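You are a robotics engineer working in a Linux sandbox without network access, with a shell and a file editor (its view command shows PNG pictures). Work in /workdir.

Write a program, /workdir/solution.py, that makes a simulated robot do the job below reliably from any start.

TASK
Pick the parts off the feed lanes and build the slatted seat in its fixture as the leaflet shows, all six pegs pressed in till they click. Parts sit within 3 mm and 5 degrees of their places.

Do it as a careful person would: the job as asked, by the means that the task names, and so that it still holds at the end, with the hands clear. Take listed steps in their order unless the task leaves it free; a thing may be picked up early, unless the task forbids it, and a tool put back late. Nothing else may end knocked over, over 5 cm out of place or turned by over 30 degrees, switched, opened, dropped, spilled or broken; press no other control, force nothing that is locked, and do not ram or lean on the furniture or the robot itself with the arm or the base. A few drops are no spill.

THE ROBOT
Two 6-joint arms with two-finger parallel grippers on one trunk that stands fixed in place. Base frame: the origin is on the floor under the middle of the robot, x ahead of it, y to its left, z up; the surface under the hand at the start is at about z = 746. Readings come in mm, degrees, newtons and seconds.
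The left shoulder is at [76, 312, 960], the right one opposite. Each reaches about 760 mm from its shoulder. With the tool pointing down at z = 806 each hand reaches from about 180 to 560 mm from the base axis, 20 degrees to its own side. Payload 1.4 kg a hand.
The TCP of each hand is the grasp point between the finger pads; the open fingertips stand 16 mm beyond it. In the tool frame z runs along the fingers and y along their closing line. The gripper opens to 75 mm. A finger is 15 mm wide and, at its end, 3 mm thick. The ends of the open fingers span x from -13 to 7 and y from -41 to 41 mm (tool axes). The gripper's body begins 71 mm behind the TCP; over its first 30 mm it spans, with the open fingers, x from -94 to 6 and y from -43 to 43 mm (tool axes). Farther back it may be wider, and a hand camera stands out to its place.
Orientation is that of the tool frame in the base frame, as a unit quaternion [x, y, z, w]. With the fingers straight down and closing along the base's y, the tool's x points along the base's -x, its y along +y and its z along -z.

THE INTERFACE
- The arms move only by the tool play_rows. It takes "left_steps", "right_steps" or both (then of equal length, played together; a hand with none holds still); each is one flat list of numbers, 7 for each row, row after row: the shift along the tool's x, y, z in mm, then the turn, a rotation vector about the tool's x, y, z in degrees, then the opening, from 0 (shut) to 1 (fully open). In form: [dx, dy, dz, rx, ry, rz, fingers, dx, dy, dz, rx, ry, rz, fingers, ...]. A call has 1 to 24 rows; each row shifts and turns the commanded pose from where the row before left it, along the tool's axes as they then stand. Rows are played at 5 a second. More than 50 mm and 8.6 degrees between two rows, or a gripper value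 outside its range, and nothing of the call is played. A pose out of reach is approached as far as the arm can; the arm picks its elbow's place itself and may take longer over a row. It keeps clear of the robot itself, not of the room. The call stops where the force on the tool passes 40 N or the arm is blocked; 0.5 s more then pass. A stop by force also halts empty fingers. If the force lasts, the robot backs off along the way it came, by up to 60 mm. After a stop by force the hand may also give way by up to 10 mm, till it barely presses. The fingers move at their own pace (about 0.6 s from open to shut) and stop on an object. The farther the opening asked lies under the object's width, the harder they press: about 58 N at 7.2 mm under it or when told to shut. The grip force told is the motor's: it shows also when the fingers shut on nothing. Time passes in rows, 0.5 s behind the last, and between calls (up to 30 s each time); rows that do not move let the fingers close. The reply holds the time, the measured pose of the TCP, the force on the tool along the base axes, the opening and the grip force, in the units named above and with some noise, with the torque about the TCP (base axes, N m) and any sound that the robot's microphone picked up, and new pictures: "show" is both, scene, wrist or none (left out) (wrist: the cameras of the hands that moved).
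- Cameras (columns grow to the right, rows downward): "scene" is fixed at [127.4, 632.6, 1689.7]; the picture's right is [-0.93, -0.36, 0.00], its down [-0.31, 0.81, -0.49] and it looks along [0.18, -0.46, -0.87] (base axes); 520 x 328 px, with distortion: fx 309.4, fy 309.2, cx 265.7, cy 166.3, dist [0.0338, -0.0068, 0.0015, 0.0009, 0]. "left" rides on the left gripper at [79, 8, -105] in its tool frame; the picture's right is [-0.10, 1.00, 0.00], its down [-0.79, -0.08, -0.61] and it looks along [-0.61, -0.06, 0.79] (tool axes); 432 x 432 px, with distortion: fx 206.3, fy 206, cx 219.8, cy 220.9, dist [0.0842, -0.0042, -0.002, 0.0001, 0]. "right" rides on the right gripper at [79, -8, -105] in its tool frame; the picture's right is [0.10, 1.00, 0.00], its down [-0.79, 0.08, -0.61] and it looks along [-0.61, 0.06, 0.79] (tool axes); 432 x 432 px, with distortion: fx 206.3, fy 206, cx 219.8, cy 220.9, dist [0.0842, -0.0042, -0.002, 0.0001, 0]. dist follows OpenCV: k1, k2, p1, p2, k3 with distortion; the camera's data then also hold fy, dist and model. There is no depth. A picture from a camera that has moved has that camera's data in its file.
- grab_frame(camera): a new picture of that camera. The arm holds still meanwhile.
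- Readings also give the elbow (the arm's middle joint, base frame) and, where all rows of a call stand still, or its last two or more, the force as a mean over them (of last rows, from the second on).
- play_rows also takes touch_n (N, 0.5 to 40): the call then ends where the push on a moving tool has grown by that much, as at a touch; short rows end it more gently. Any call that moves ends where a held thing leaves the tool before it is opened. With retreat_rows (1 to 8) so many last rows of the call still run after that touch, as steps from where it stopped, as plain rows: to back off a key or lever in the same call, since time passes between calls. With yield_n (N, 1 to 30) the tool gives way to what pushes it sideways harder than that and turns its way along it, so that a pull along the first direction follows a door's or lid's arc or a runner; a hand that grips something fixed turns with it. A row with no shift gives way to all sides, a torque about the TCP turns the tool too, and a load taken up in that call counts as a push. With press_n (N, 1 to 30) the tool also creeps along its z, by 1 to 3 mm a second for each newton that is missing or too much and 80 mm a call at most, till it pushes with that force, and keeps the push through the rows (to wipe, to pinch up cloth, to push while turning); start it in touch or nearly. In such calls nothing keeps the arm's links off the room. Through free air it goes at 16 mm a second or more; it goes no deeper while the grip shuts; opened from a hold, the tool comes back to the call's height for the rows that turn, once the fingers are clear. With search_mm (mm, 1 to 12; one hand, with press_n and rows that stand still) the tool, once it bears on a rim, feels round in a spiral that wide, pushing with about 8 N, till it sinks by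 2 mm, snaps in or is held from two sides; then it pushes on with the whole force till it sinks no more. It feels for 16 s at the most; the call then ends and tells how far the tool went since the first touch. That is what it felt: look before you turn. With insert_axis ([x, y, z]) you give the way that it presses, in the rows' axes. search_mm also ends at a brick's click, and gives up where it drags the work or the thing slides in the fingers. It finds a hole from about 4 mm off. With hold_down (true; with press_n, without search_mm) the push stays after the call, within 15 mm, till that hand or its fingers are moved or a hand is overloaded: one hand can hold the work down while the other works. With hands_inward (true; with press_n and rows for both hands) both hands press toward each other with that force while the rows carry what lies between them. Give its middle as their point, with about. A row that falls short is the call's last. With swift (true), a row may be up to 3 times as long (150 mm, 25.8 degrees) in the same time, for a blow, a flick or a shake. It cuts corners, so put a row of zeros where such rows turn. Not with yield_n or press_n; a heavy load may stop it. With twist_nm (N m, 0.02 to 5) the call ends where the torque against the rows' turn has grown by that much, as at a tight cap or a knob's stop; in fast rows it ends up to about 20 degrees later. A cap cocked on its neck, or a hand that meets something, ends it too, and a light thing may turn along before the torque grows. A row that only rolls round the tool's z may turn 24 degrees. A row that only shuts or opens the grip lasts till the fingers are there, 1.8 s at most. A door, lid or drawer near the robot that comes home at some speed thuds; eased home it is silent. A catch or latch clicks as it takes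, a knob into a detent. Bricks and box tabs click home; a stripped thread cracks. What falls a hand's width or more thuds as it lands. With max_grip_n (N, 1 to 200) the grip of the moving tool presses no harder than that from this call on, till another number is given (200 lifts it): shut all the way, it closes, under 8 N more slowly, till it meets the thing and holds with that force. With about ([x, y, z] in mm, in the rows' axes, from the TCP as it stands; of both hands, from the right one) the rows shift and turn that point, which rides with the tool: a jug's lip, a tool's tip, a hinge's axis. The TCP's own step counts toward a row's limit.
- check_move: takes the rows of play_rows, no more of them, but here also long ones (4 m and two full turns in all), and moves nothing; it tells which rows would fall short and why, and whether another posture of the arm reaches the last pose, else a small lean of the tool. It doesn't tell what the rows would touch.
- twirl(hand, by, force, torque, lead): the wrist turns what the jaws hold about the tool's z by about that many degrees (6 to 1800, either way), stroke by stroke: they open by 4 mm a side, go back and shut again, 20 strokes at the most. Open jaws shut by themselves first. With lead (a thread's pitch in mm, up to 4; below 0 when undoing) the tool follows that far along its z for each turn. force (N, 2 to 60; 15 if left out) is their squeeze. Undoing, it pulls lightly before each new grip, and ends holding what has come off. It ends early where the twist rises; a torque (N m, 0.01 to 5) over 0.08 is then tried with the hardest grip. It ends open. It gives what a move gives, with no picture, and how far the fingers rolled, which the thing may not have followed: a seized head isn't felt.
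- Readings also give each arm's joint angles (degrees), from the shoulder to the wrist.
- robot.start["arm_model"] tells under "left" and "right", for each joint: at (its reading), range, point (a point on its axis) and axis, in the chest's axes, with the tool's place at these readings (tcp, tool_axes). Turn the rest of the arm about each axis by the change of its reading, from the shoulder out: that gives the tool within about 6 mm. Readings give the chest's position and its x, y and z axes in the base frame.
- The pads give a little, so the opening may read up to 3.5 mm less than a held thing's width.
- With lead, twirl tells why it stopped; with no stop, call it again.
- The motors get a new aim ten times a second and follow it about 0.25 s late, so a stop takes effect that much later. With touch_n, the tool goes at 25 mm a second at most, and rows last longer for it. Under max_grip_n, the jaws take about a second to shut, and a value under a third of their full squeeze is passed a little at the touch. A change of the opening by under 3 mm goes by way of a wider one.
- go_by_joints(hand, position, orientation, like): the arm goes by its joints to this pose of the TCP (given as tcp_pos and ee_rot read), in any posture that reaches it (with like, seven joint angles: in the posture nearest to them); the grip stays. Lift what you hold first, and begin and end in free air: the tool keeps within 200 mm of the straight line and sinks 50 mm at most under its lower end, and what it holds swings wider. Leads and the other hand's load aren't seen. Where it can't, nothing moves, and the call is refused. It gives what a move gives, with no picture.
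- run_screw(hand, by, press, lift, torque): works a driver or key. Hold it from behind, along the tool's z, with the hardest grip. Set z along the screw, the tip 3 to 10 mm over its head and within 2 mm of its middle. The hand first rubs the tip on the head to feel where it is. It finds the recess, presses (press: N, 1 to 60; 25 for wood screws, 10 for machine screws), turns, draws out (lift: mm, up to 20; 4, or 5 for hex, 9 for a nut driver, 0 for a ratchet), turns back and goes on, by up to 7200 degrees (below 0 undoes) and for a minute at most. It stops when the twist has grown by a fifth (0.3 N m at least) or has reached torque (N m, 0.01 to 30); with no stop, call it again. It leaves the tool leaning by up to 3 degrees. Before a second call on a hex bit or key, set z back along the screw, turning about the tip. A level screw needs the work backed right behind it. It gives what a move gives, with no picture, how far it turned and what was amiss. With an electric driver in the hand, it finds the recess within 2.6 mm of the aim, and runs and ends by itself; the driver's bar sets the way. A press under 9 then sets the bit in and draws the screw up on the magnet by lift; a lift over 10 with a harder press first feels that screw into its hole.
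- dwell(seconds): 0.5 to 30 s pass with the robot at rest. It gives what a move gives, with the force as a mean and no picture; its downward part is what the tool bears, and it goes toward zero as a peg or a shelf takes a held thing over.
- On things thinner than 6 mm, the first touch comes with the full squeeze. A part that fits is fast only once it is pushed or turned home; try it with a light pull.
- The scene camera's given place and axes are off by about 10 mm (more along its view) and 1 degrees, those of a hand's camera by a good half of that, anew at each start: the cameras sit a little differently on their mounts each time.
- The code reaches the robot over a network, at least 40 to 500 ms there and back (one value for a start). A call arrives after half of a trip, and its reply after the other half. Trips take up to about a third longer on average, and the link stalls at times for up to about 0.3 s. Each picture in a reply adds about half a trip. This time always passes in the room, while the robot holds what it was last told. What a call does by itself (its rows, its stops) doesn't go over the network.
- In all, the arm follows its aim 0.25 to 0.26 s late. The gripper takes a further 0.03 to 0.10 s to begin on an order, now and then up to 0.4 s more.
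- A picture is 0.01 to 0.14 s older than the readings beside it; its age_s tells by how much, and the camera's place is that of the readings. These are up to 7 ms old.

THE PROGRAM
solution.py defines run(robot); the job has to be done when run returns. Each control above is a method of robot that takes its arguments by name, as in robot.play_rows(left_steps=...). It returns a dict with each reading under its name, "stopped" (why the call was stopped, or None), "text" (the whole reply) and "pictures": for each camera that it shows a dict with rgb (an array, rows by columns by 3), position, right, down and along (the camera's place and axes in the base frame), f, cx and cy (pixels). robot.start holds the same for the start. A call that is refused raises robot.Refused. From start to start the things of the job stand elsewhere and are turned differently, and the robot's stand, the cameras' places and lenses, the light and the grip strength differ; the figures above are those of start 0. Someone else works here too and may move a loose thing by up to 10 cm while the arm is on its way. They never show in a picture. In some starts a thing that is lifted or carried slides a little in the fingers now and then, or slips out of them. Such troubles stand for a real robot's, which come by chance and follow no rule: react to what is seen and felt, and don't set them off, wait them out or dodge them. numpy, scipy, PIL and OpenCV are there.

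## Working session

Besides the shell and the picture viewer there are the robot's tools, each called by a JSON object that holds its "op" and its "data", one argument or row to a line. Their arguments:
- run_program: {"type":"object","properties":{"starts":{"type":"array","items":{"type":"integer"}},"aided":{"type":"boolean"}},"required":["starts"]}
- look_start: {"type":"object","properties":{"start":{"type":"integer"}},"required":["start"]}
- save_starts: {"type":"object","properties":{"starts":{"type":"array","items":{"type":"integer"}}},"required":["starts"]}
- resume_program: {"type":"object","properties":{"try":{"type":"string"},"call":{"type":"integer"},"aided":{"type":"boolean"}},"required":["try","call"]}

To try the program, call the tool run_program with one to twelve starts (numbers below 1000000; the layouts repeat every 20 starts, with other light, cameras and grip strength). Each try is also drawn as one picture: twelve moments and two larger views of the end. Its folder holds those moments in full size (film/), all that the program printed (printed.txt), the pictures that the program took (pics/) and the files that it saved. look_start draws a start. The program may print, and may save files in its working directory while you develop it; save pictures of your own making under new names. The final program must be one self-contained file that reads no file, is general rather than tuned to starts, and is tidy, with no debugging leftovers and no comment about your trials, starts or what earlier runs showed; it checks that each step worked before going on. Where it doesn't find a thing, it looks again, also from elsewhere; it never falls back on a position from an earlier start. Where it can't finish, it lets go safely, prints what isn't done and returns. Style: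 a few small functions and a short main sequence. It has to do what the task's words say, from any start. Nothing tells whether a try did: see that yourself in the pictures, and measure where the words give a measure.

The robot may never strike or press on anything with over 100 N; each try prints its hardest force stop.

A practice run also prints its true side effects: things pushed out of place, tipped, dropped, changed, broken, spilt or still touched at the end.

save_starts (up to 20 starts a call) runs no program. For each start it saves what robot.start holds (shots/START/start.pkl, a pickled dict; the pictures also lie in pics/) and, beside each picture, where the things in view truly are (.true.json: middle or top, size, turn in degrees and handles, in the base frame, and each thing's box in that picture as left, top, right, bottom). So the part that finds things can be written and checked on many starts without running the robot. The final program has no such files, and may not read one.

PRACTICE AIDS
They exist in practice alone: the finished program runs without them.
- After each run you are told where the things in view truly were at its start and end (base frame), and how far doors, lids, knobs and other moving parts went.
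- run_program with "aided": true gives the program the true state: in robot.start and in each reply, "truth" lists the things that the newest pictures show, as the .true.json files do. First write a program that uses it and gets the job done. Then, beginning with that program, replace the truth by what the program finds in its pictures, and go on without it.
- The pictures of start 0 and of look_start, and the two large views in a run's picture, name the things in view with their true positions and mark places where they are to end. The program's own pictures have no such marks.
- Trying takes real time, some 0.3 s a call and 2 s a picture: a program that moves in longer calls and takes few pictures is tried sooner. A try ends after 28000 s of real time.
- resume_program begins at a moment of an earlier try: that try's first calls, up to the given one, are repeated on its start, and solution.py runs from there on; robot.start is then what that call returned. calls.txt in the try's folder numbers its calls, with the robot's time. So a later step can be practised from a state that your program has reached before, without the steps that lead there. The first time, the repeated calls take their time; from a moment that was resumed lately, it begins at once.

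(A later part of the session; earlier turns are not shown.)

```bash
cd /workdir/runs; for s in 308 309 312 313 315 319 307; do echo "=== $s"; awk '/^plan/{buf=""} /^(plan|in hand|hover|down|  bear|relaxed|retry|seen|doubt|placed)/{buf=buf "\n" substr($0,1,170)} /^Setback: a (pale slat|cross rail) does not lie/{print buf}' 032_start$s/trace.txt | grep -v "^doubt" | cut -c1-150; done | head -150
```

```text
=== 308

plan [13.5  15.65] right [   0.22 -259.01   40.58   45.66    0.01    0.02] [ 0.  0. 90.] [ 0.  0. 38.  0. 10.] 5.5
in hand [-1.26 -0.03  0.86  2.52  0.45  0.2 ]
hover [-0.89  0.53 13.46  0.14  0.06 -0.18]
down [ 0.77 -0.51  7.69 -0.02 -0.09 -0.18] [-2.2 -1.6  3.7]
  bear 1 8.0 [ 1.66  2.65  3.21 -0.41 -0.67 -0.55] [1.1 0.3 2.8]
  bear 1 -8.25 [-0.06 -0.1   2.23  1.01 -0.38 -0.62] [-3.5 -0.6  2.9]
  bear 1 -15.25 [ 0.02 -0.29  1.73  2.29  0.08 -0.7 ] [-6.9 -1.7  4.6]
  bear 1 -22.25 [ 0.14 -0.61  1.66  3.54 -0.1  -0.65] [-6.6 -1.5  5.1]
  bear 0 -8.5 [-0.55  0.62  1.78  0.24 -1.7  -0.21] [-0.1  2.3  4.6]
  bear 0 -15.5 [-1.29  0.28  1.49 -0.26 -2.48 -0.08] [-0.8  3.2  4.6]
  bear 0 -22.5 [-1.97  0.18  1.34 -0.54 -3.5   0.07] [-1.   5.4  5.4]
  bear 0 8.75 [ 1.08  2.57  1.5   1.36  0.59 -0.36] [-3.  -3.8  4.6]
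  bear 0 15.75 [ 1.71  2.88  1.67  1.33  2.27 -0.41] [-2.6 -5.8  5.5]
  bear 0 22.75 [ 2.1   3.11  1.57  1.62  3.6  -0.66] [-3.4 -6.6  3.7]
  bear 1 -9.0 [-0.47  0.35  1.43  0.96  0.67 -0.53] [-2.   2.6  6.6]
  bear 1 -16.0 [-0.34  0.03  1.27  2.29  0.41 -0.48] [-4.7 -2.5  5. ]
  bear 1 -23.0 [-0.36 -0.47  1.05  3.7   0.39 -0.44] [-6.3 -1.8  5.6]
relaxed [ 0.07  1.2   2.35  3.94  0.3  -0.35] [ 3.   4.6 -0.1]
seen [-0.07  0.17  3.11  1.53 -1.1  -0.46] 0.8041829905008702
placed pale slat [-0.31 -0.84  3.81 -7.54 -0.62 -0.61] 0.6926883003067336 true [ 0.  0. 14.] yaw 89.0 tilt 7
=== 309

plan [12.59 18.14] right [   0.27 -258.65   40.55   44.23   -0.04   -0.15] [-116.    0.   90.] [ 0.  0. 38.  0. 10.] 3.7
in hand [-1.43 -0.87 -0.92  0.65 -0.22 -0.06]
hover [ 0.69 -1.41 13.99 -0.01 -0.34 -0.19]
down [ 0.86 -0.76  7.85  0.15 -0.18 -0.21] [-2.5 -0.3  4.5]
  bear 1 8.0 [ 2.91  2.26  2.71 -1.09 -1.03 -0.56] [1.3 1.  4.2]
  bear 1 -8.25 [ 1.5  -0.73  2.36  0.25 -0.49 -0.99] [-5.9 -2.6  6.6]
  bear 1 -15.25 [ 1.87 -1.17  1.76  1.51 -0.16 -0.91] [-4.3  2.3  8.1]
  bear 1 -22.25 [ 1.71 -1.41  0.64  2.93 -0.28 -0.63] [-7.2 -1.7  8.9]
  bear 0 -8.5 [ 2.35  1.12  1.43  0.71 -2.45  0.35] [3.4 4.8 7.8]
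  bear 0 -15.5 [ 0.75 -0.44  0.81  0.62 -3.32  0.28] [0.2 2.8 7.2]
  bear 0 -22.5 [ 0.63 -0.62  0.71  0.13 -4.59  0.47] [2.5 5.3 7.1]
  bear 0 8.75 [ 3.32  2.03  0.68  1.7  -0.05 -1.41] [-0.7 -4.5  6.6]
  bear 1 -9.0 [ 1.61 -0.47  0.71  1.52 -0.96 -1.  ] [-1.   1.4  8.6]
  bear 1 -16.0 [ 1.48 -0.81  0.2   2.07 -0.73 -1.09] [-6.6 -4.3  9.4]
relaxed [ 2.53  1.14  1.3   2.16 -0.81 -1.  ] [ 2.5  1.6 -0.5]
seen [ 0.52 -0.76  4.82 -0.14 -1.49 -0.61] 0.8221035230655455
placed pale slat [ 0.48 -1.18  4.3  -3.98 -1.47 -0.57] 0.7809130747293006 true [-115.    1.   14.] yaw 89.0 tilt 3

plan [7.37] left [  0.   408.02  36.78  44.49  -0.11  -0.08] [116.   0. -90.] [  0.   0.  38. -20.  -5.] 0.9
in hand [-0.23 -0.35 -1.61 -2.24 -0.39 -0.15]
hover [ 1.25 -0.02 22.83 -0.08 -0.09 -0.03]
down [ 0.6   3.41 23.11  0.98 -0.15 -0.07] [ 0.3 -0.4  2.2]
  bear 1 -8.0 [ 7.57 18.14 46.27  6.98 -2.52 -0.24] [-1.8  0.5  5.4]
  bear 1 -15.0 [ -5.6  -14.68  31.35  -0.19   0.08  -0.21] [-2.5  1.5 -1.3]
  bear 1 8.25 [-1.92 -4.36 12.17 -1.52  0.85 -0.1 ] [ 1.2 -1.  -2. ]
  bear 1 15.25 [ 7.23 20.1  34.03  4.68 -1.73  0.  ] [-1.9  0.3  2.4]
  bear 0 -8.5 [-2.64 -3.93  8.05  2.01 -1.08 -0.33] [ 9.5 -4.9 -1.6]
  bear 0 8.75 [ -4.85 -22.73 -25.7   -6.33   1.89  -0.34] [-5.2  3.7 -0.3]
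relaxed [ 2.72  2.48  0.17  0.16 -0.71 -0.5 ] [ 1.2 -0.3  6. ]
seen [ 1.72  2.81  0.94 -0.4  -0.19 -0.71] 0.19755012028869282
placed cross rail [ 0.03  3.44  4.84  2.51 -0.04  0.28] 0.0973646093317556 true [116.   1.  35.] yaw -90.0 tilt 6
=== 312

plan [18.19] left [  0.04 479.02  40.01  45.4   -0.27  -0.11] [116.   0.  90.] [  0.   0. -38.   0.  10.] 4.1
in hand [ 1.05 -0.35  0.88  2.25  0.36 -0.56]
hover [-0.4   1.52 13.76  0.03 -0.07 -0.06]
down [-3.33  0.11  5.3  -0.21  0.65 -0.02] [-1.8  1.6  1.6]
  bear 1 -8.0 [-1.71 -0.88  1.22  1.31  0.72 -0.17] [-7.5  1.6  1.8]
  bear 1 -15.0 [-1.94 -1.7   1.06  2.9   0.55 -0.23] [-3.3 -0.5  4.1]
  bear 1 -22.0 [-1.79 -1.85  0.29  4.17  0.53 -0.39] [-7.7  1.8  4.2]
relaxed [-3.54 -0.3   0.89  4.57  0.76 -0.56] [-7.1  2.2 -0.6]
seen [-3.96 -0.29  0.91  3.94  1.43 -0.3 ] 0.7188016041519225
placed pale slat [-5.68 -0.23  3.96 -1.07  1.89 -0.16] 0.8715868539166758 true [116.  -6.  14.] yaw 90.0 tilt 2
=== 313

plan [12.16 12.89] right [   0.13 -259.02   40.94   45.31    0.09   -0.09] [-116.    0.   90.] [ 0.  0. 38.  0. 10.] 4.2
in hand [-1.35  0.31  0.05  3.55 -0.12 -0.1 ]
hover [ 0.68 -1.43 14.73  0.07 -0.23 -0.09]
down [ 0.99 -2.16  7.72 -0.09 -0.39 -0.16] [-1.3  0.5  5.2]
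  bear 1 8.0 [ 2.25  0.18  7.54 -1.2  -0.67  0.09] [1.4 2.8 5.3]
  bear 1 15.0 [ 2.11  1.    7.07 -2.32 -0.96  0.02] [1.6 0.9 6. ]
  bear 1 22.0 [ 2.43  2.25  6.68 -3.27 -1.1  -0.06] [ 3.  -1.   6.1]
  bear 1 -8.25 [ 0.8  -1.55  2.76  1.09 -0.83 -0.61] [-3.4  0.4  6.4]
  bear 1 -15.25 [ 1.02 -2.05  2.53  2.29 -0.46 -0.55] [-5.4 -0.6  6.8]
  bear 1 -22.25 [ 0.8  -2.67  2.42  3.4  -0.33 -0.55] [-6.5 -1.5  6.9]
  bear 0 -8.5 [ 1.43 -0.06  3.24  0.58 -2.25 -0.05] [1.3 2.4 8.1]
  bear 0 -15.5 [ 0.3  -1.37  3.44  0.24 -3.05 -0.17] [0.7 4.7 5.2]
  bear 0 -22.5 [ 0.12 -1.34  3.13  0.04 -4.48  0.07] [0.3 4.1 6.8]
  bear 0 8.75 [ 2.39  0.85  3.    1.22  0.55 -0.37] [-1.1 -3.8  7.5]
  bear 0 15.75 [ 2.78  1.07  2.94  1.65  1.9  -0.44] [-0.9 -5.4  6.8]
  bear 1 -9.0 [ 0.83 -1.82  2.77  1.19 -0.1  -0.33] [-1.4  2.4  8.3]
  bear 1 -16.0 [ 0.87 -2.33  2.19  2.37 -0.22 -0.4 ] [-3.7  0.4  5.5]
  bear 1 -23.0 [ 0.73 -2.61  1.93  3.79 -0.41 -0.22] [-5.2 -2.1  6.9]
  bear 1 9.25 [ 2.19  1.33  2.9   0.22 -1.19 -0.11] [3.9 2.3 8.5]
  bear 1 16.25 [ 2.46  1.68  2.74 -0.66 -1.57 -0.1 ] [5.2 1.8 7.1]
  bear 1 23.25 [ 2.54  2.3   2.68 -1.7  -1.94 -0.16] [ 7.3 -0.4  7.3]
  bear 0 -9.5 [ 0.57 -1.13  1.51 -0.37 -2.08 -0.47] [-2.7 -0.9  6.9]
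  bear 0 -16.5 [ 0.41 -1.25  1.44 -0.32 -3.12 -0.25] [0.8 3.5 8.4]
  bear 0 -23.5 [ 0.15 -1.7   1.34 -0.29 -4.63  0.15] [1.5 5.1 6.9]
  bear 0 9.75 [ 2.23  1.02  1.81  1.06  0.39 -0.36] [ 0.  -3.8  6.7]
  bear 0 16.75 [ 2.77  0.92  1.73  1.33  1.91 -0.52] [-1.3 -4.2  6.3]
  bear 0 23.75 [ 3.38  1.39  1.85  1.38  3.51 -0.61] [-1.3 -5.8  7.2]
relaxed [ 1.74  0.48  2.64  1.38  3.67 -0.62] [ 0.  -1.5  0.4]
seen [ 2.53 -1.04  3.69  1.24  0.08 -0.65] 0.7693779127733078
placed pale slat [ 2.64 -1.6   4.58 -1.76 -1.83 -0.74] 0.8520240997412201 true [-115.    3.   14.] yaw 89.0 tilt 2
=== 315

plan [12.37 18.21] right [   0.3  -258.57   40.79   44.87    0.03   -0.12] [-116.    0.   90.] [ 0.  0. 38.  0. 10.] 4.4
in hand [-0.94  0.27  0.13  3.31  0.01 -0.19]
hover [ 0.07 -1.77 14.97  0.18  0.22  0.1 ]
down [ 1.25 -2.56  6.58  0.1   0.14  0.1 ] [-1.5  0.3  4.3]
  bear 1 8.0 [ 2.56 -0.61  5.91 -1.3  -0.2   0.28] [0.5 0.8 5. ]
  bear 1 15.0 [ 3.38  0.57  5.25 -2.71 -0.55  0.38] [1.8 1.1 4.8]
  bear 1 22.0 [ 3.58  3.23  4.42 -3.73 -0.85  0.06] [3.3 0.4 4.8]
  bear 1 -8.25 [ 0.37 -1.19  5.58  1.23 -0.39 -0.47] [-4.2 -0.6  5.2]
  bear 1 -15.25 [ 0.3  -1.51  5.8   1.97  0.15 -0.48] [-4.6 -1.9  5.7]
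  bear 1 -22.25 [ 0.08 -1.97  6.19  3.21  0.5  -0.5 ] [-6.6 -1.8  5.9]
  bear 0 -8.5 [ 1.   -0.02  2.42  0.48 -1.87 -0.37] [1.8 3.5 5.7]
  bear 0 -15.5 [ 0.11 -0.34  1.79  0.41 -2.9  -0.12] [-0.8  4.3  6.6]
  bear 0 -22.5 [-0.12 -0.08  1.37  0.24 -4.33 -0.03] [0.6 3.8 5.9]
  bear 0 8.75 [ 2.42  1.86  1.49  0.96  0.66 -0.48] [-2.4 -4.9  6.4]
  bear 0 15.75 [ 2.71  1.79  1.67  1.13  1.93 -0.49] [-2.6 -5.2  6.8]
  bear 0 22.75 [ 3.31  1.98  1.76  1.3   3.68 -0.43] [-4.8 -7.7  6.4]
  bear 1 -9.0 [ 0.42 -0.78  1.71  1.15  0.34 -0.32] [-1.5  3.   6.5]
  bear 1 -16.0 [ 0.11 -1.03  1.17  2.63  0.13 -0.33] [-4.8 -2.8  5.2]
  bear 1 -23.0 [-0.18 -2.1   0.94  4.11  0.41 -0.26] [-7.  -2.3  6.1]
  bear 1 9.25 [ 2.89  2.36  1.84  0.3  -0.9  -0.05] [3.5 0.5 7.2]
  bear 1 16.25 [ 3.28  2.84  1.68 -0.6  -1.59 -0.04] [5.7 3.  6.3]
  bear 1 23.25 [ 3.67  3.34  1.56 -1.6  -1.73 -0.19] [ 7.4 -0.2  4.6]
  bear 0 -9.5 [ 0.21 -0.41  0.38 -0.17 -1.54 -0.45] [-2.8  0.   5.1]
relaxed [ 1.42  0.58  1.17 -0.1  -1.62 -0.45] [-1.  -1.5 -0.6]
seen [-0.03 -1.16  4.16 -0.87 -1.57 -0.82] 0.818063346365233
placed pale slat [-0.31 -2.01  3.91 -5.79 -1.54 -0.83] 0.5809646398309364 true [-115.    0.   14.] yaw 89.0 tilt 3

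plan [18.83  5.74] left [-113.99   -0.31   12.91   -3.33   -5.75   89.08] [-116.    0.   90.] [  0. 180.  38.   0.   0.] 1.4
in hand [-1.52  0.07 -0.49  0.89  0.    0.44]
hover [ 0.18 -0.69 13.54 -0.07  0.04  0.33]
down [ 0.1   0.01  6.95 -0.15  0.12  0.33] [-3.1  1.6  5.9]
  bear 1 -8.0 [ 0.71 -0.96  6.55  0.41 -0.59  0.49] [-5.3  1.6  9.8]
  bear 1 -15.0 [ 0.88 -1.66  6.88  1.38 -0.89  0.48] [-4.3  1.6  8.8]
  bear 1 -22.0 [ 1.41 -2.38  7.19  2.75 -0.95  0.55] [-6.2  0.3 10.3]
  bear 1 8.25 [-2.29  1.89  2.71 -1.38 -0.13  0.58] [ 1.9 -0.5  6.7]
  bear 1 15.25 [-2.27  2.7   2.65 -2.35  0.33  0.43] [ 4.3 -1.  10. ]
  bear 0 8.5 [ 0.52 -0.02  2.29 -1.12  0.74  0.59] [-3.6 -1.9  8.6]
  bear 0 15.5 [ 1.14 -0.2   1.86 -0.95  1.69  0.43] [-1.4 -4.4  9.6]
  bear 0 22.5 [ 1.94 -0.46  1.52 -0.78  2.8   0.36] [-3.3 -5.1 12.5]
  bear 0 -8.75 [-1.98  1.65  1.83 -0.17 -1.15  0.33] [-2.3  4.3  9.2]
  bear 0 -15.75 [-2.71  1.73  1.8  -0.02 -2.41  0.4 ] [-1.8  4.7 10.1]
  bear 0 -22.75 [-4.54  1.79  2.06 -0.03 -3.68  0.47] [-2.8  5.8  9.1]
  bear 1 -9.0 [-0.66 -0.98  1.59  0.49 -0.83  0.49] [-3.3 -4.8 13. ]
  bear 1 -16.0 [-0.64 -1.3   1.67  1.78 -0.65  0.48] [-6.   0.3  9. ]
  bear 1 -23.0 [-0.31 -2.03  2.08  3.15 -0.71  0.39] [-6.7 -1.5 10.8]
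  bear 1 9.25 [-2.18  2.16  1.7  -1.62 -0.06  0.26] [ 2.9 -2.7  9. ]
  bear 1 16.25 [-2.29  2.53  1.93 -2.18  0.49  0.27] [ 4.3 -1.4  9.9]
  bear 1 23.25 [-2.77  3.24  1.49 -3.07  0.87  0.27] [6.5 0.8 8.9]
  bear 0 9.5 [ 0.47 -0.33  0.85 -0.63  1.06  0.43] [-4.  -1.6  9.5]
```

```bash
cd /workdir; ls; wc -l src/*; cat mk.sh
```

```text
__pycache__
dev
lib.py
mk.sh
pics
res.sh
runs
shots
solution.py
src
src_bak1
src_bak2
src_bak3
src_bak4
src_bak5
src_bak6
src_bak7
start0
v
vw.py
    11 src/_res.txt
   221 src/a_geom.py
   169 src/b_see.py
   264 src/c_arm.py
   465 src/d_survey.py
    72 src/e_hold.py
   245 src/f_parts.py
   219 src/g_pegs.py
    28 src/x_body.txt
    16 src/x_fric.txt
     8 src/x_peg1.txt
    16 src/x_probe.txt
     3 src/x_t30.txt
     3 src/x_t31.txt
     2 src/x_t32.txt
    81 src/y_main.py
   127 src/z_debug.py
  1950 total
cd /workdir/src; cat [a-y]_*.py > ../lib.py
if [ "$1" = final ]; then grep -v '#D$' ../lib.py > ../solution.py; else cat ../lib.py z_debug.py ${1:-} > ../solution.py; fi
python3 -m py_compile ../solution.py
```

```bash
cd /workdir; cat src/g_pegs.py
```

```text
# ---------------------------------------------------------------- pegs

def tip_grip(lean):
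    """A grip with the very fingertips, which then clear the rail when the peg is home."""
    tool = DOWN @ pose(ry=-lean)
    lowest = apply(tool, [FINGER_TIP[0], FINGER_BACK[0]])[:, 2].min()
    return pose(-apply(tool, [np.clip(lean / 6, -4, 4), 0, 16])[0], 0, -0.5 - lowest) @ tool


def peg_grip(lean, roll=0, aside=0, depth=9, along=0):
    return pose(z=-along) @ DOWN @ pose(ry=-lean) @ pose(rx=roll) @ pose(-aside, 0, -depth)


HEAD_GRIPS = grid((-45, -30, -10, 0, 10, 20, 30, 35, 40, 45, 50, 55, 60), (0, -15, 15, -30, 30), (0, -3, 3), (9, 12), [0])
GRIPS = np.vstack([HEAD_GRIPS, grid((-110, -90, -70, -55, -40, 70, 90, 110), (0, -15, 15), [0], (10, 13), (18, 28))])
GRIP_POSES, ON_SHAFT = np.array([peg_grip(*grip) for grip in GRIPS]), GRIPS[:, 4] > 0
GRIP_COSTS = (np.where(ON_SHAFT, 10, (GRIPS[:, 0] / 30) ** 2 + np.maximum(-GRIPS[:, 0], 0) / 6)
              + abs(GRIPS[:, 1:4] - [0, 0, 9]) @ [1 / 6, 1 / 4, 1 / 3])
TIP_LEANS = np.arange(-20, 51, 5)
TIP_GRIPS = np.array([tip_grip(lean) for lean in TIP_LEANS])
TURNS = np.array([pose(rz=turn) for turn in range(0, 360, 10)])
PEG_OPENING = 32
ON_TABLE, IN_HOLE = spread(3, 3, 0.4, 0.4, 0.4, 0.01), spread(0.3, 0.3, 2, 0.5, 0.5, 0.01)
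SINKS = poses(grid([0], [0], range(-20, 13, 2), *[[0]] * 3))
PEG_POINTS = grid([0], [0], (-40, -30, -20, -10, 0))


def pick_costs(cell, arm, peg):
    """What it costs to take the peg, for each turn about it and each grip."""
    tools = peg.pose @ TURNS[:, None] @ GRIP_POSES
    eyes = (raised(tools, 55) @ arm.mount)[..., :3, 3]
    unseen = hidden(np.vstack([STAND.boxes, FIXTURE.boxes]), peg.pose[:3, 3], eyes.reshape(-1, 3)).reshape(eyes.shape[:2])
    return awkwardness(arm, tools, PEG_OPENING, cell.things(peg)) + 2 * unseen + GRIP_COSTS + cell.doubt(len(TURNS), 1)


def next_peg(cell):
    """Share out the loose pegs to the free holes. Returns the easiest of those jobs: cost, arm, peg, tool pose, hole."""
    pegs, holes = cell.all("peg"), cell.free_slots("peg")
    seated = [hole @ TURNS[:, None] @ GRIP_POSES for hole in holes]
    to_seat = [[(strain(arm, tools, PEG_OPENING).min(0) + 100 * ON_SHAFT) for tools in seated] for arm in cell.arms]
    costs = np.array([[pick_costs(cell, arm, peg) + np.array(seat)[:, None] for arm, seat in zip(cell.arms, to_seat)]
                      for peg in pegs]).swapaxes(1, 2)
    least = costs.min((2, 3, 4))
    peg, hole = min(zip(*linear_sum_assignment(least)), key=lambda job: least[job])
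    arm, turn, grip = cheapest(costs[peg, hole])
    print("plan", least[linear_sum_assignment(least)], cell.arms[arm].name, twist(pegs[peg].pose), holes[hole][:2, 3], turn * 10, GRIPS[grip]) #D
    return least[peg, hole], cell.arms[arm], pegs[peg], TURNS[turn] @ GRIP_POSES[grip], holes[hole]


def above(tool, height):
    """The tool's pose on its way up, with no shift along the fingers' closing line."""
    return pose(*height * unit([0, 0, 1] - tool[:3, 1] * tool[2, 1])) @ tool


def look_at_peg(cell, arm, peg):
    """Look at a peg from near by, and make sure that it is still there. One in a hole may have sunk."""
    before, cov = peg.pose, peg.cov
    view = cell.look(arm, (5, 4, 3, 2, 1.5, 1))
    if peg in cell.placed and peg.support < 0.7:
        refind(view, peg, before @ SINKS, cov, cell.things(peg))
        view = cell.look(arm)
    print("peg at", twist(peg.pose), merit(peg)) #D
    if peg.samples > 25 and peg.support < 0.4 or head_missing(view, peg, cell.things(peg)):
        cell.forget(peg)
        raise Failed("a peg is no longer where it was seen")


def close_on_peg(cell, arm, peg, grip, cov):
    """Come down on the peg, looking twice on the way, and shut the fingers on it."""
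    make_way(cell, arm)
    arm.fingers = PEG_OPENING / 75
    if norm(twist(inv(arm.tool()) @ raised(peg.pose @ grip, 45))) > 30:
        travel(arm, peg.pose @ grip)
    for height in (55, 24):
        arm.settle(arm.within_reach(raised(peg.pose @ grip, height)), 2.5)
        peg.cov = cov if height > 50 else peg.cov + cov / 4
        look_at_peg(cell, arm, peg)
    arm.settle(above(peg.pose @ grip, 18), 1.5)
    arm.move(above(peg.pose @ grip, 8), speed=5)
    arm.settle(peg.pose @ grip, 0.8, most=5)
    arm.grip(0)
    print("opening", arm.opening) #D
    if not 5 < arm.opening < 23:
        cell.forget(peg)
        raise Failed("the fingers missed a peg")


def pick_peg(cell, arm, peg, grip):
    """Take a loose peg. If the pads meet it aslant, it swings about halfway into line with them."""
    head = peg.pose[:3, 3]
    stands = peg.pose[2, 2] > 0.98 and abs(head[2] - TABLE - 40) < 4 and room(head, cell.things(peg)) > 11.5
    if stands:
        peg.pose = pose(*head[:2], TABLE + 40)
    close_on_peg(cell, arm, peg, grip, ON_TABLE if stands else PEG_SPREAD)
    held = inv(arm.tool()) @ peg.pose
    held[1, 3] = 0
    swing = np.degrees(np.cross(held[:3, 2], unit(held[:3, 2] * [1, 0.5, 1])))
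    lift(cell, arm, peg, about(held[:3, 3], pose(0, 0, 0, *swing)) @ held, (0.7, 0.5, 0.7, 3, 1, 1))
    print("in hand", twist(arm.held() @ grip), merit(arm.load), stands) #D


def true_hole(cell, slot):
    """The slot of a peg, moved to where the hole in the uppermost part is seen to be."""
    holes = [apply(part.pose, [x, 0, 0]) for part in cell.placed if part.kind != "peg" for x in part.shape.holes]
    top = max((hole for hole in holes if norm(hole[:2] - slot[:2, 3]) < 10), key=lambda hole: hole[2])
    return pose(*top[:2], slot[2, 3])


def start_peg(cell, arm, slot):
    """Push the held peg into its hole as far as it goes with ease, and let go of it.

    What the camera shows least well is how far off the tip is, so further tries are made nearer and farther.
    """
    costs = awkwardness(arm, arm.holding(raised(slot, 10) @ TURNS), 26, cell.things())
    turn = TURNS[(costs + cell.doubt(len(TURNS))).argmin()]
    at = lambda height: arm.holding(raised(true_hole(cell, slot), height) @ turn)
    believed = lambda: twist(inv(true_hole(cell, slot) @ turn) @ arm.carried()) #D
    travel(arm, at(70))
    arm.settle(arm.within_reach(at(70)), 2)
    check_load(cell, arm)
    for farther in (0, 1.5, -1.5, 3, -3):
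        arm.settle(arm.within_reach(at(48)), 2)
        shift = pose(*farther * unit((check_load(cell, arm) - arm.tool() @ arm.mount)[:3, 3] * [1, 1, 0]))
        arm.settle(shift @ at(40), 0.7)
        print("hover", costs.min(), believed(), twist(arm.held())) #D
        _save(cell, "over hole") #D
        arm.heard = ""
        arm.press(shift @ at(0), speed=4)
        print("pushed", believed(), arm.force) #D
        arm.relax()
        miss = (check_load(cell, arm) - true_hole(cell, slot))[:3, 3]
        print("felt", believed(), arm.force, miss) #D
        if miss[2] < 29 and norm(miss[:2]) < 8 or "snap" in arm.heard:
            release(arm, cell.placed, 45).clicked = "snap" in arm.heard
            return
        print("! peg not in", believed()) #D
        arm.move(raised(arm.tool(), 48 - miss[2]), speed=6)
    raise Failed("a peg does not go into its hole")


def press_peg(cell, peg):
    """Take the peg's head with the fingertips, and press till it clicks."""
    slot = true_hole(cell, min(SLOTS["peg"], key=lambda slot: norm(slot - peg.pose)))
    for newtons in (22, 30, 30):
        peg.pose = pose(*slot[:2, 3], peg.pose[2, 3])
        tools = peg.pose @ TURNS[:, None] @ TIP_GRIPS
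        costs = [awkwardness(arm, tools, PEG_OPENING, cell.things(peg)) + (TIP_LEANS / 30) ** 2 + cell.doubt(len(TURNS), 1)
                 + norm((tools - arm.tool()) * [1, 1, 1, 0.01], axis=(2, 3)) for arm in cell.arms]
        arm, turn, lean = cheapest(np.array(costs))
        print("press", np.min(costs), arm, turn * 10, TIP_LEANS[lean]) #D
        arm = cell.arms[arm]
        close_on_peg(cell, arm, peg, TURNS[turn] @ TIP_GRIPS[lean], IN_HOLE)
        held, arm.heard = inv(arm.tool()) @ peg.pose, ""
        if arm.play([raised(arm.reading, -depth) for depth in range(5, 111, 5)], touch_n=newtons):
            arm.relax()
        peg.pose, clicked = arm.tool() @ held, "snap" in arm.heard
        print("pressed", twist(inv(slot) @ peg.pose), arm.force, clicked) #D
        back_off(arm, 45)
        peg.pose, peg.cov = pose(*slot[:2, 3], max(peg.pose[2, 3], slot[2, 3])), IN_HOLE
        cell.look(arm)
        print("peg seen", twist(inv(slot) @ peg.pose), merit(peg)) #D
        if clicked or newtons > 25 and (peg.pose - slot)[2, 3] < 0.7:
            peg.clicked = True
            return
        print("! no click") #D
    raise Failed("a peg does not click")


def resting_places(cell):
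    """Free places for a peg, each with a cost: upright on the table, or else lying in the middle of the fixture."""
    spots = [pose(x, y, TABLE + 40) for x, y in grid((178, 230, 260), range(-300, 401, 35))]
    spots += [pose(x, y, z + 9, rz=turn) @ pose(ry=-84) for x, y, z, turn in grid((-58, 0, 58), (-30, 30), (0, 18), (90, 180, 270))]
    spots = np.array([spot for spot in spots if room(apply(raised(spot, 15), PEG_POINTS), cell.things()).min() > 11
                      and -1 < room(apply(spot, PEG_POINTS), cell.things())[0] < 6 and apart(spot, cell.all("peg"), 60)])
    later = spots[:, None] @ np.concatenate([TURNS[::3] @ peg_grip(lean, depth=12) for lean in (10, 35, 60)])
    costs = np.min([awkwardness(arm, later, PEG_OPENING, cell.things()) for arm in cell.arms], axis=(0, 2))
    return spots, costs


def put_down_peg(cell, arm):
    """Put the held peg where its head can be taken with ease: upright, if its pose in the hand is well seen."""
    spots, costs = resting_places(cell)
    costs += (10 if merit(arm.load) > 0.56 else -10) * (spots[:, 2, 2] < 0.9)
    goals = spots[:, None] @ TURNS
    costs = costs[:, None] + awkwardness(arm, arm.holding(goals), PEG_OPENING, cell.things())
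    goal = goals[cheapest(costs + norm((goals - arm.tool())[..., :2, 3], axis=-1) / 200 + cell.doubt(len(spots), 1))]
    print("put down", costs.min(), twist(goal)) #D
    travel(arm, arm.holding(goal))
    arm.settle(arm.within_reach(arm.holding(raised(goal, 30))), 2)
    check_load(cell, arm)
    arm.settle(arm.holding(raised(goal, 8)), 1.5)
    arm.move(arm.holding(raised(goal, -4)), speed=2)
    release(arm, [], 45)


def move_peg(cell, peg):
    """Take a peg that is in the way, or lies so that it cannot be brought into a hole, to a better place."""
    costs = np.array([pick_costs(cell, arm, peg) for arm in cell.arms])
    arm, turn, grip = cheapest(costs)
    print("move peg", costs.min(), arm, turn * 10, GRIPS[grip]) #D
    if costs.min() > 2 * TOO_AWKWARD:
        cell.forget(peg)
        raise Failed("a peg lies where the hands cannot take it")
    pick_peg(cell, cell.arms[arm], peg, TURNS[turn] @ GRIP_POSES[grip])
    put_down_peg(cell, cell.arms[arm])
    take_stock(cell, cell.busy.tool())


def fit_peg(cell):
    cost, arm, peg, grip, slot = next_peg(cell)
    if cost > TOO_AWKWARD and peg.pose[2, 2] < 0.9:
        return move_peg(cell, peg)
    if cost > 2 * TOO_AWKWARD:
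        raise Failed("a peg stands where the hands cannot take it")
    pick_peg(cell, arm, peg, grip)
    _trouble(cell, arm, slot) #D
    start_peg(cell, arm, slot)
```

```bash
cd /workdir; cat src/f_parts.py src/e_hold.py
```

```text
# ---------------------------------------------------------------- slats and rails

GRASPS = grid((0, 90, -90, 180), (0, 180), (38, 0, -38), (0, 10, -10, 20, -20, 35, -35), (0, 5, -5, 10, -10))
FROM_TOP = GRASPS[:, 0] == 0
GRASP_COSTS = abs(GRASPS - [0, 0, 38, 0, 0]) @ [1 / 15, 0, 1 / 30, 1 / 8, 0] + (GRASPS[:, 4] / 7) ** 2
ASIDES = poses(grid([0], (0, 4, -4), *[[0]] * 4))
JOLTS = poses(grid((-3, 0, 3), range(-6, 7, 3), range(-12, 13, 4), (-6, 0, 6), (-4, -2, 0, 2, 4), [0]))
SEATED = spread(0.4, 0.4, 0.3, 0.3, 0.1, 0.15)


def grasps_of(shape):
    """The tool's poses in a part's frame: on each of its faces, either way round, shifted along, pitched and rolled."""
    grasps = []
    for face, turn, offset, pitch, roll in GRASPS:
        width, height = shape.size[:0:-1] if face % 180 else shape.size[1:]
        pads = pose(-offset, 0, (height + width * np.radians(abs(roll))) / 2 - 6.5) @ DOWN @ pose(ry=pitch) @ pose(rx=roll)
        grasps.append(backed(pose(rx=face) @ pose(rz=turn) @ pads, 8))
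    return np.array(grasps)


def width_in(shape, grasp):
    return shape.size[abs(grasp[:3, 1]).argmax()]


def grasp_costs(arm, shape, places, these, things, asides=ASIDES):
    """What it costs to have the open hand on a part, for each of its places and each of these grasps."""
    grasps = grasps_of(shape)[these]
    tools, costs = places[:, None, None] @ grasps[:, None] @ asides, np.zeros((len(places), len(grasps)))
    for width in shape.size[1:]:
        alike = [width_in(shape, grasp) == width for grasp in grasps]
        costs[:, alike] = awkwardness(arm, tools[:, alike], width + 14, things).min(2)
    return costs


def seat_costs(cell, arm, tools, width):
    """What it costs to work a part into its slot at each of these tool poses, which needs some play all round."""
    play = np.minimum(arm.slack(tools, width), 18)
    return awkwardness(arm, tools, width + 10, cell.fixed + cell.placed) + 0.3 * (18 - play)


def next_part(cell, kind):
    """Share out the loose parts of this kind to the free slots. Returns the first job: cost, arm, part, grasp, slot."""
    parts, grasps = cell.all(kind), grasps_of(SHAPES[kind])[FROM_TOP]
    slots = np.array([[slot, slot @ pose(rz=180)] for slot in cell.free_slots(kind)])
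    places = np.array([part.pose for part in parts])
    picks = np.stack([grasp_costs(arm, SHAPES[kind], places, FROM_TOP, cell.things()) for arm in cell.arms], 1)
    seats = np.stack([seat_costs(cell, arm, slots[:, :, None] @ grasps, SHAPES[kind].size[1]) for arm in cell.arms], 2)
    costs = picks[:, None, None] + seats + GRASP_COSTS[FROM_TOP] + cell.doubt(2, len(grasps))
    least = costs.min((2, 3, 4))
    part, slot = min(zip(*linear_sum_assignment(least)), key=lambda job: (in_lane(parts[job[0]]), least[job]))
    way, arm, grasp = cheapest(costs[part, slot])
    print("plan", least[linear_sum_assignment(least)], cell.arms[arm].name, twist(parts[part].pose), twist(slots[slot, way])[[0, 1, 5]], GRASPS[FROM_TOP][grasp], picks[part, arm, grasp].round(1)) #D
    return least[part, slot], cell.arms[arm], parts[part], grasps[grasp], slots[slot, way]


def ease_in(cell, arm, tool, opening):
    """Shift the tool aside a little, so that the open fingers pass between the part and its neighbours."""
    shifts = grid([0], range(-5, 6), *[[0]] * 4)
    free = room(apply(tool @ poses(shifts), hand_points(arm, opening)), cell.things(), 5).min(1)
    return tool @ pose(*shifts[np.argmax(free - abs(shifts[:, 1]) / 10)])


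def look_at_part(cell, arm, part):
    """Look at a part from near by, and make sure that it still lies as it was seen."""
    before, part.cov = part.pose, part.cov + spread(1, 1, 1, 0.5, 0.2, 0.2)
    view = cell.look(arm)
    if merit(part) < 0.7 or not in_lane(part):
        refind(view, part, part.pose @ JOLTS, JOLTED, cell.things(part))
        cell.look(arm)
    if merit(part) < 0.5 - 0.02 * cell.setbacks or merit(part) < 0.75 and norm((part.pose - before)[:3, 3]) > 7:
        cell.forget(part)
        raise Failed(f"a {part.kind} is no longer where it was seen")


def pick_part(cell, arm, part, grasp):
    width = width_in(part.shape, grasp)
    make_way(cell, arm)
    arm.fingers = (width + 14) / 75
    if norm(twist(inv(arm.tool()) @ backed(part.pose @ grasp, 70))) > 50:
        travel(arm, backed(part.pose @ grasp, 50))
    for gap in (60, 26):
        arm.settle(arm.within_reach(backed(part.pose @ grasp, gap)), 2.5)
        look_at_part(cell, arm, part)
    tool = ease_in(cell, arm, part.pose @ grasp, width + 14)
    arm.settle(backed(tool, 20), 1)
    arm.move(backed(tool, 8), speed=6)
    arm.settle(tool, 1.2, most=5)
    print("at grasp", twist(inv(tool) @ arm.tool())) #D
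    arm.grip(0)
    print("opening", arm.opening) #D
    if abs(arm.opening - width) > 5:
        cell.forget(part)
        raise Failed(f"the fingers missed the {part.kind}")
    held = twist(inv(arm.tool()) @ part.pose @ grasp) * [1, 0, 1, 0, 1, 0]
    lift(cell, arm, part, pose(*held) @ inv(grasp), (1, 0.5, 1, 2.5, 0.7, 0.7))
    print("in hand", twist(arm.held() @ grasp)) #D


def under_grip(arm, at):
    """The frame of a part at this pose, moved along it to where the fingers hold it."""
    return at @ pose(inv(arm.held())[0, 3])


def seat_miss(arm, slot):
    return twist(inv(under_grip(arm, slot)) @ under_grip(arm, arm.carried()))


def bear_down(arm, slot, axis=0, push=0):
    """Press the held part down and toward the middle of its slot, or along one axis that far past the middle."""
    aim = seat_miss(arm, slot) * [-0.7, -0.7, 1, 0, 0, -0.7] - [0, 0, 14, 0, 0, 0]
    aim[axis] = push or aim[axis]
    frame = under_grip(arm, slot)
    arm.press(arm.holding(frame @ pose(*aim) @ inv(frame) @ slot), speed=4)
    print("  bear", axis, push, seat_miss(arm, slot), arm.force) #D
    return seat_miss(arm, slot)


def stroke(arm, slot, axis, past):
    """Slide the held part along an axis, till it is so far past the middle of its slot. False if it meets a stop."""
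    for push in (6, 13, 20):
        miss = bear_down(arm, slot, axis, past + push * np.sign(past))
        if miss[axis] / past > 1 or miss[2] < 0.5:
            return True
    return False


def work_in(arm, slot):
    """Slide the held part to and fro till it has dropped into its slot or meets stops all round. Returns its height."""
    first, stops = int(arm.load.kind != "side rail"), 0
    for k in range(12):
        axis, miss = (first + k // 2) % 2, seat_miss(arm, slot)
        if miss[2] < 0.5 or stops == 4:
            break
        way = -way if k % 2 else -np.sign(miss[axis])
        stops = 0 if stroke(arm, slot, axis, way * (2 + k / 4)) else stops + 1
    height = seat_miss(arm, slot)[2]
    arm.relax()
    return height


def set_on(cell, arm, slot):
    """Bring the held part over its slot, looking twice, and lower it onto the slot's rim."""
    rim = 19 if arm.load.kind == "cross rail" else 10
    aside = -1.5 * np.sign(slot[0, 3]) * (arm.load.kind == "pale slat")
    at = lambda height: arm.holding(pose(aside, 0, height) @ slot)
    for height in (50, 30):
        arm.settle(arm.within_reach(at(height)), 2)
        check_load(cell, arm)
    arm.move(at(rim + 9))
    arm.settle(at(rim + 4), 1)
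    print("hover", seat_miss(arm, slot)) #D
    if _variant(cell): return _search(arm, slot) #D
    arm.press(at(rim - 12))
    print("down", seat_miss(arm, slot), arm.force) #D


def off_slot(part, slot):
    return abs(apply(part.pose, part.shape.corners) - apply(slot, part.shape.corners)).max() > 3.5


def check_seat(cell, arm, part, slot):
    """See that a part that was let go lies in its slot. In doubt, look at it from other sides as well."""
    view, others = cell.look(arm), cell.things(part)
    print("seen", twist(inv(slot) @ part.pose), merit(part)) #D
    seen, part.pose, part.cov = part.pose, slot, SEATED
    refind(view, part, raised(slot, 8) @ JOLTS, JOLTED, others)
    if off_slot(part, slot) or merit(part) < 0.55:
        guesses = [slot, seen, part.pose, *(raised(slot, 5) @ pose(rx=roll) for roll in (-18, 18))]
        views = [view, *look_over(cell, slot)]
        fits = [fit_to_views(part.kind, at, views, others) for at in guesses]
        print("doubt", *[(int(e), twist(inv(slot) @ p.pose), round(merit(p), 2)) for e, p in fits]) #D
        part.pose = max(fits, key=lambda fit: fit[0])[1].pose
    print("placed", part.kind, twist(inv(slot) @ part.pose), merit(part), _true(cell, part)) #D
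    if off_slot(part, slot):
        cell.placed.remove(part)
        cell.loose.append(part)
        raise Failed(f"a {part.kind} does not lie in its place")
    part.pose, part.cov = slot, SEATED


def seat_part(cell, arm, slot):
    """Work the held part into its slot, and let go of it."""
    for _ in range(3):
        set_on(cell, arm, slot)
        pressed = work_in(arm, slot)
        print("relaxed", seat_miss(arm, slot), arm.force) #D
        if min(pressed + 2.5, seat_miss(arm, slot)[2]) < 3 or twist(inv(slot) @ check_load(cell, arm))[2] < 3:
            return check_seat(cell, arm, release(arm, cell.placed, 90), slot)
        print("retry", arm.load.kind, twist(slot)[:2]) #D
        arm.move(raised(arm.tool(), 30), speed=6)
    raise Failed(f"a {arm.load.kind} does not go into its place")


def free_rests(cell, shape, things):
    """The poses that a part can have in the lanes' free rests, each with a cost for the turning that is then left."""
    goals = np.array([lane_pose(shape, 0, y, roll) @ pose(rz=turn)
                      for y in cell.rests for roll in (45, -45, 135, -135) for turn in (0, 180)])
    goals, plain = goals[[apart(goal, things) for goal in goals]], (GRASPS[:, 2:4] == [38, 0]).all(1)
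    later = [grasp_costs(arm, shape, goals, plain, things) + 8 * GRASP_COSTS[plain] for arm in cell.arms]
    return goals, np.min(later, axis=(0, 2))


def put_down_part(cell, arm):
    """Lay the held part into free rests of a lane, with its top as far up as the hand can turn it."""
    goals, costs = free_rests(cell, arm.load.shape, cell.things())
    costs += awkwardness(arm, arm.holding(goals), arm.opening + 10, cell.things()) + cell.doubt(len(goals))
    goal = goals[np.argmin(costs + norm(goals - arm.carried(), axis=(1, 2)) / 200)]
    print("put down", costs.min(), twist(goal)) #D
    travel(arm, arm.holding(goal))
    arm.settle(arm.within_reach(arm.holding(raised(goal, 55))), 2)
    check_load(cell, arm)
    arm.settle(arm.holding(raised(goal, 20)), 1.5)
    arm.move(arm.holding(raised(goal, -6)), speed=4)
    part = release(arm, cell.loose, 70)
    look_at_part(cell, arm, part)


def move_part(cell, part):
    """Take a part that cannot be brought into its slot as it lies, and lay it down a better way."""
    (goals, later), plans = free_rests(cell, part.shape, cell.things(part)), []
    for arm in cell.arms:
        picks = grasp_costs(arm, part.shape, part.pose[None], slice(None), cell.things())[0]
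        these = np.flatnonzero(picks < 3 * TOO_AWKWARD)
        puts = grasp_costs(arm, part.shape, goals, these, cell.things(part), ASIDES[:1])
        costs = (picks + GRASP_COSTS + cell.doubt(len(GRASPS)))[these] + (puts + later[:, None]).min(0)
        plans += [(cost, arm, grasp) for cost, grasp, put in zip(costs, these, puts.min(0)) if put < 3 * TOO_AWKWARD]
    if not plans:
        cell.forget(part)
        raise Failed(f"a {part.kind} lies where the hands cannot take it")
    cost, arm, grasp = min(plans, key=lambda plan: plan[0])
    print("move part", cost, arm.name, GRASPS[grasp]) #D
    pick_part(cell, arm, part, grasps_of(part.shape)[grasp])
    put_down_part(cell, arm)


def fit_part(cell, kind):
    cost, arm, part, grasp, slot = next_part(cell, kind)
    if cost > 2 * TOO_AWKWARD:
        return move_part(cell, part)
    pick_part(cell, arm, part, grasp)
    _trouble(cell, arm, slot) #D
    travel(arm, arm.holding(slot))
    seat_part(cell, arm, slot)


# ---------------------------------------------------------------- taking and holding

TOO_AWKWARD = 25
SLIDES = poses(grid(range(-12, 13, 3), [0], range(-9, 10, 3), [0], range(-15, 16, 3), [0]))


def strain(arm, tools, opening):
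    """A cost that grows as these tool poses, or those a little above them, near the arm's limits."""
    slack = np.minimum(arm.slack(tools, opening), arm.slack(raised(tools, 35)))
    return 10 * np.exp(-np.maximum(slack, -9) / 3)


def awkwardness(arm, tools, opening, things):
    """The strain at each of these tool poses, plus a cost that grows as the hand nears one of the things."""
    cost, hand = strain(arm, tools, opening), hand_points(arm, opening)
    reached = cost < 30
    for chunk in np.array_split(np.argwhere(reached), reached.sum() // 300 + 1):
        index = tuple(chunk.T)
        cost[index] += 18 * np.exp(-np.maximum(room(apply(tools[index], hand), things).min(1), -5) / 2.1)
    return np.where(reached, cost, 200)


def cheapest(costs):
    return np.unravel_index(costs.argmin(), costs.shape)


def in_grip(arm, *sigma):
    """The covariance of the load, from its spreads along and about the tool's axes."""
    back = adjoint(inv(arm.held()))
    return back @ spread(*sigma) @ back.T


def droops(held):
    """The slides outward and the swings of a held peg. It is too small to show a slide toward the camera."""
    ways = [(0, 0, 1, 0, 0, 0), (0, 0, 0, 0, 1, 0), (0, 0, 0, *np.cross([0, 1, 0], held[:3, 2]))]
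    return about(np.array([0, 0, 10]), poses(grid((0, 2, 4, 6), range(-15, 16, 3), range(-24, 25, 4)) @ ways))


def check_load(cell, arm):
    """Look, and return where the held thing is. It may have slid in the fingers."""
    view, load = arm.view(), arm.load
    load.cov = load.cov + in_grip(arm, 0.4, 0.1, 0.4, 0.7, 0.5, 0.2)
    slides, play = (droops(arm.held()), 0.7) if load.kind == "peg" else (SLIDES, 2)
    places = view.pose @ inv(arm.mount) @ slides @ arm.held()
    refind(view, load, places, in_grip(arm, play, 0.5, play, 3, 2, 1), cell.things())
    return cell.look(arm, view=view).pose @ load.pose


def lift(cell, arm, thing, held, sigma):
    """Lift the thing that the fingers have shut on, and see how it lies in them."""
    cell.loose.remove(thing)
    arm.load = Thing(thing.kind, thing.shape, inv(arm.mount) @ held, RIGID, True)
    arm.load.cov = thing.cov + in_grip(arm, *sigma)
    arm.move(raised(arm.tool(), 15), speed=6)
    arm.move(arm.within_reach(raised(arm.tool(), 70)))
    check_load(cell, arm)


def release(arm, things, height):
    """Open the fingers, add what they held to these things, and lift the hand that high off it."""
    thing, arm.load = Thing(arm.load.kind, arm.load.shape, arm.carried(), spread(1, 1, 2, 2, 1.5, 0.5)), None
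    things.append(thing)
    back_off(arm, height)
    return thing


def back_off(arm, height):
    arm.grip(arm.opening + 10)
    arm.move(backed(arm.tool(), 20), speed=7)
    arm.move(arm.within_reach(raised(arm.tool(), height - 20)))
```

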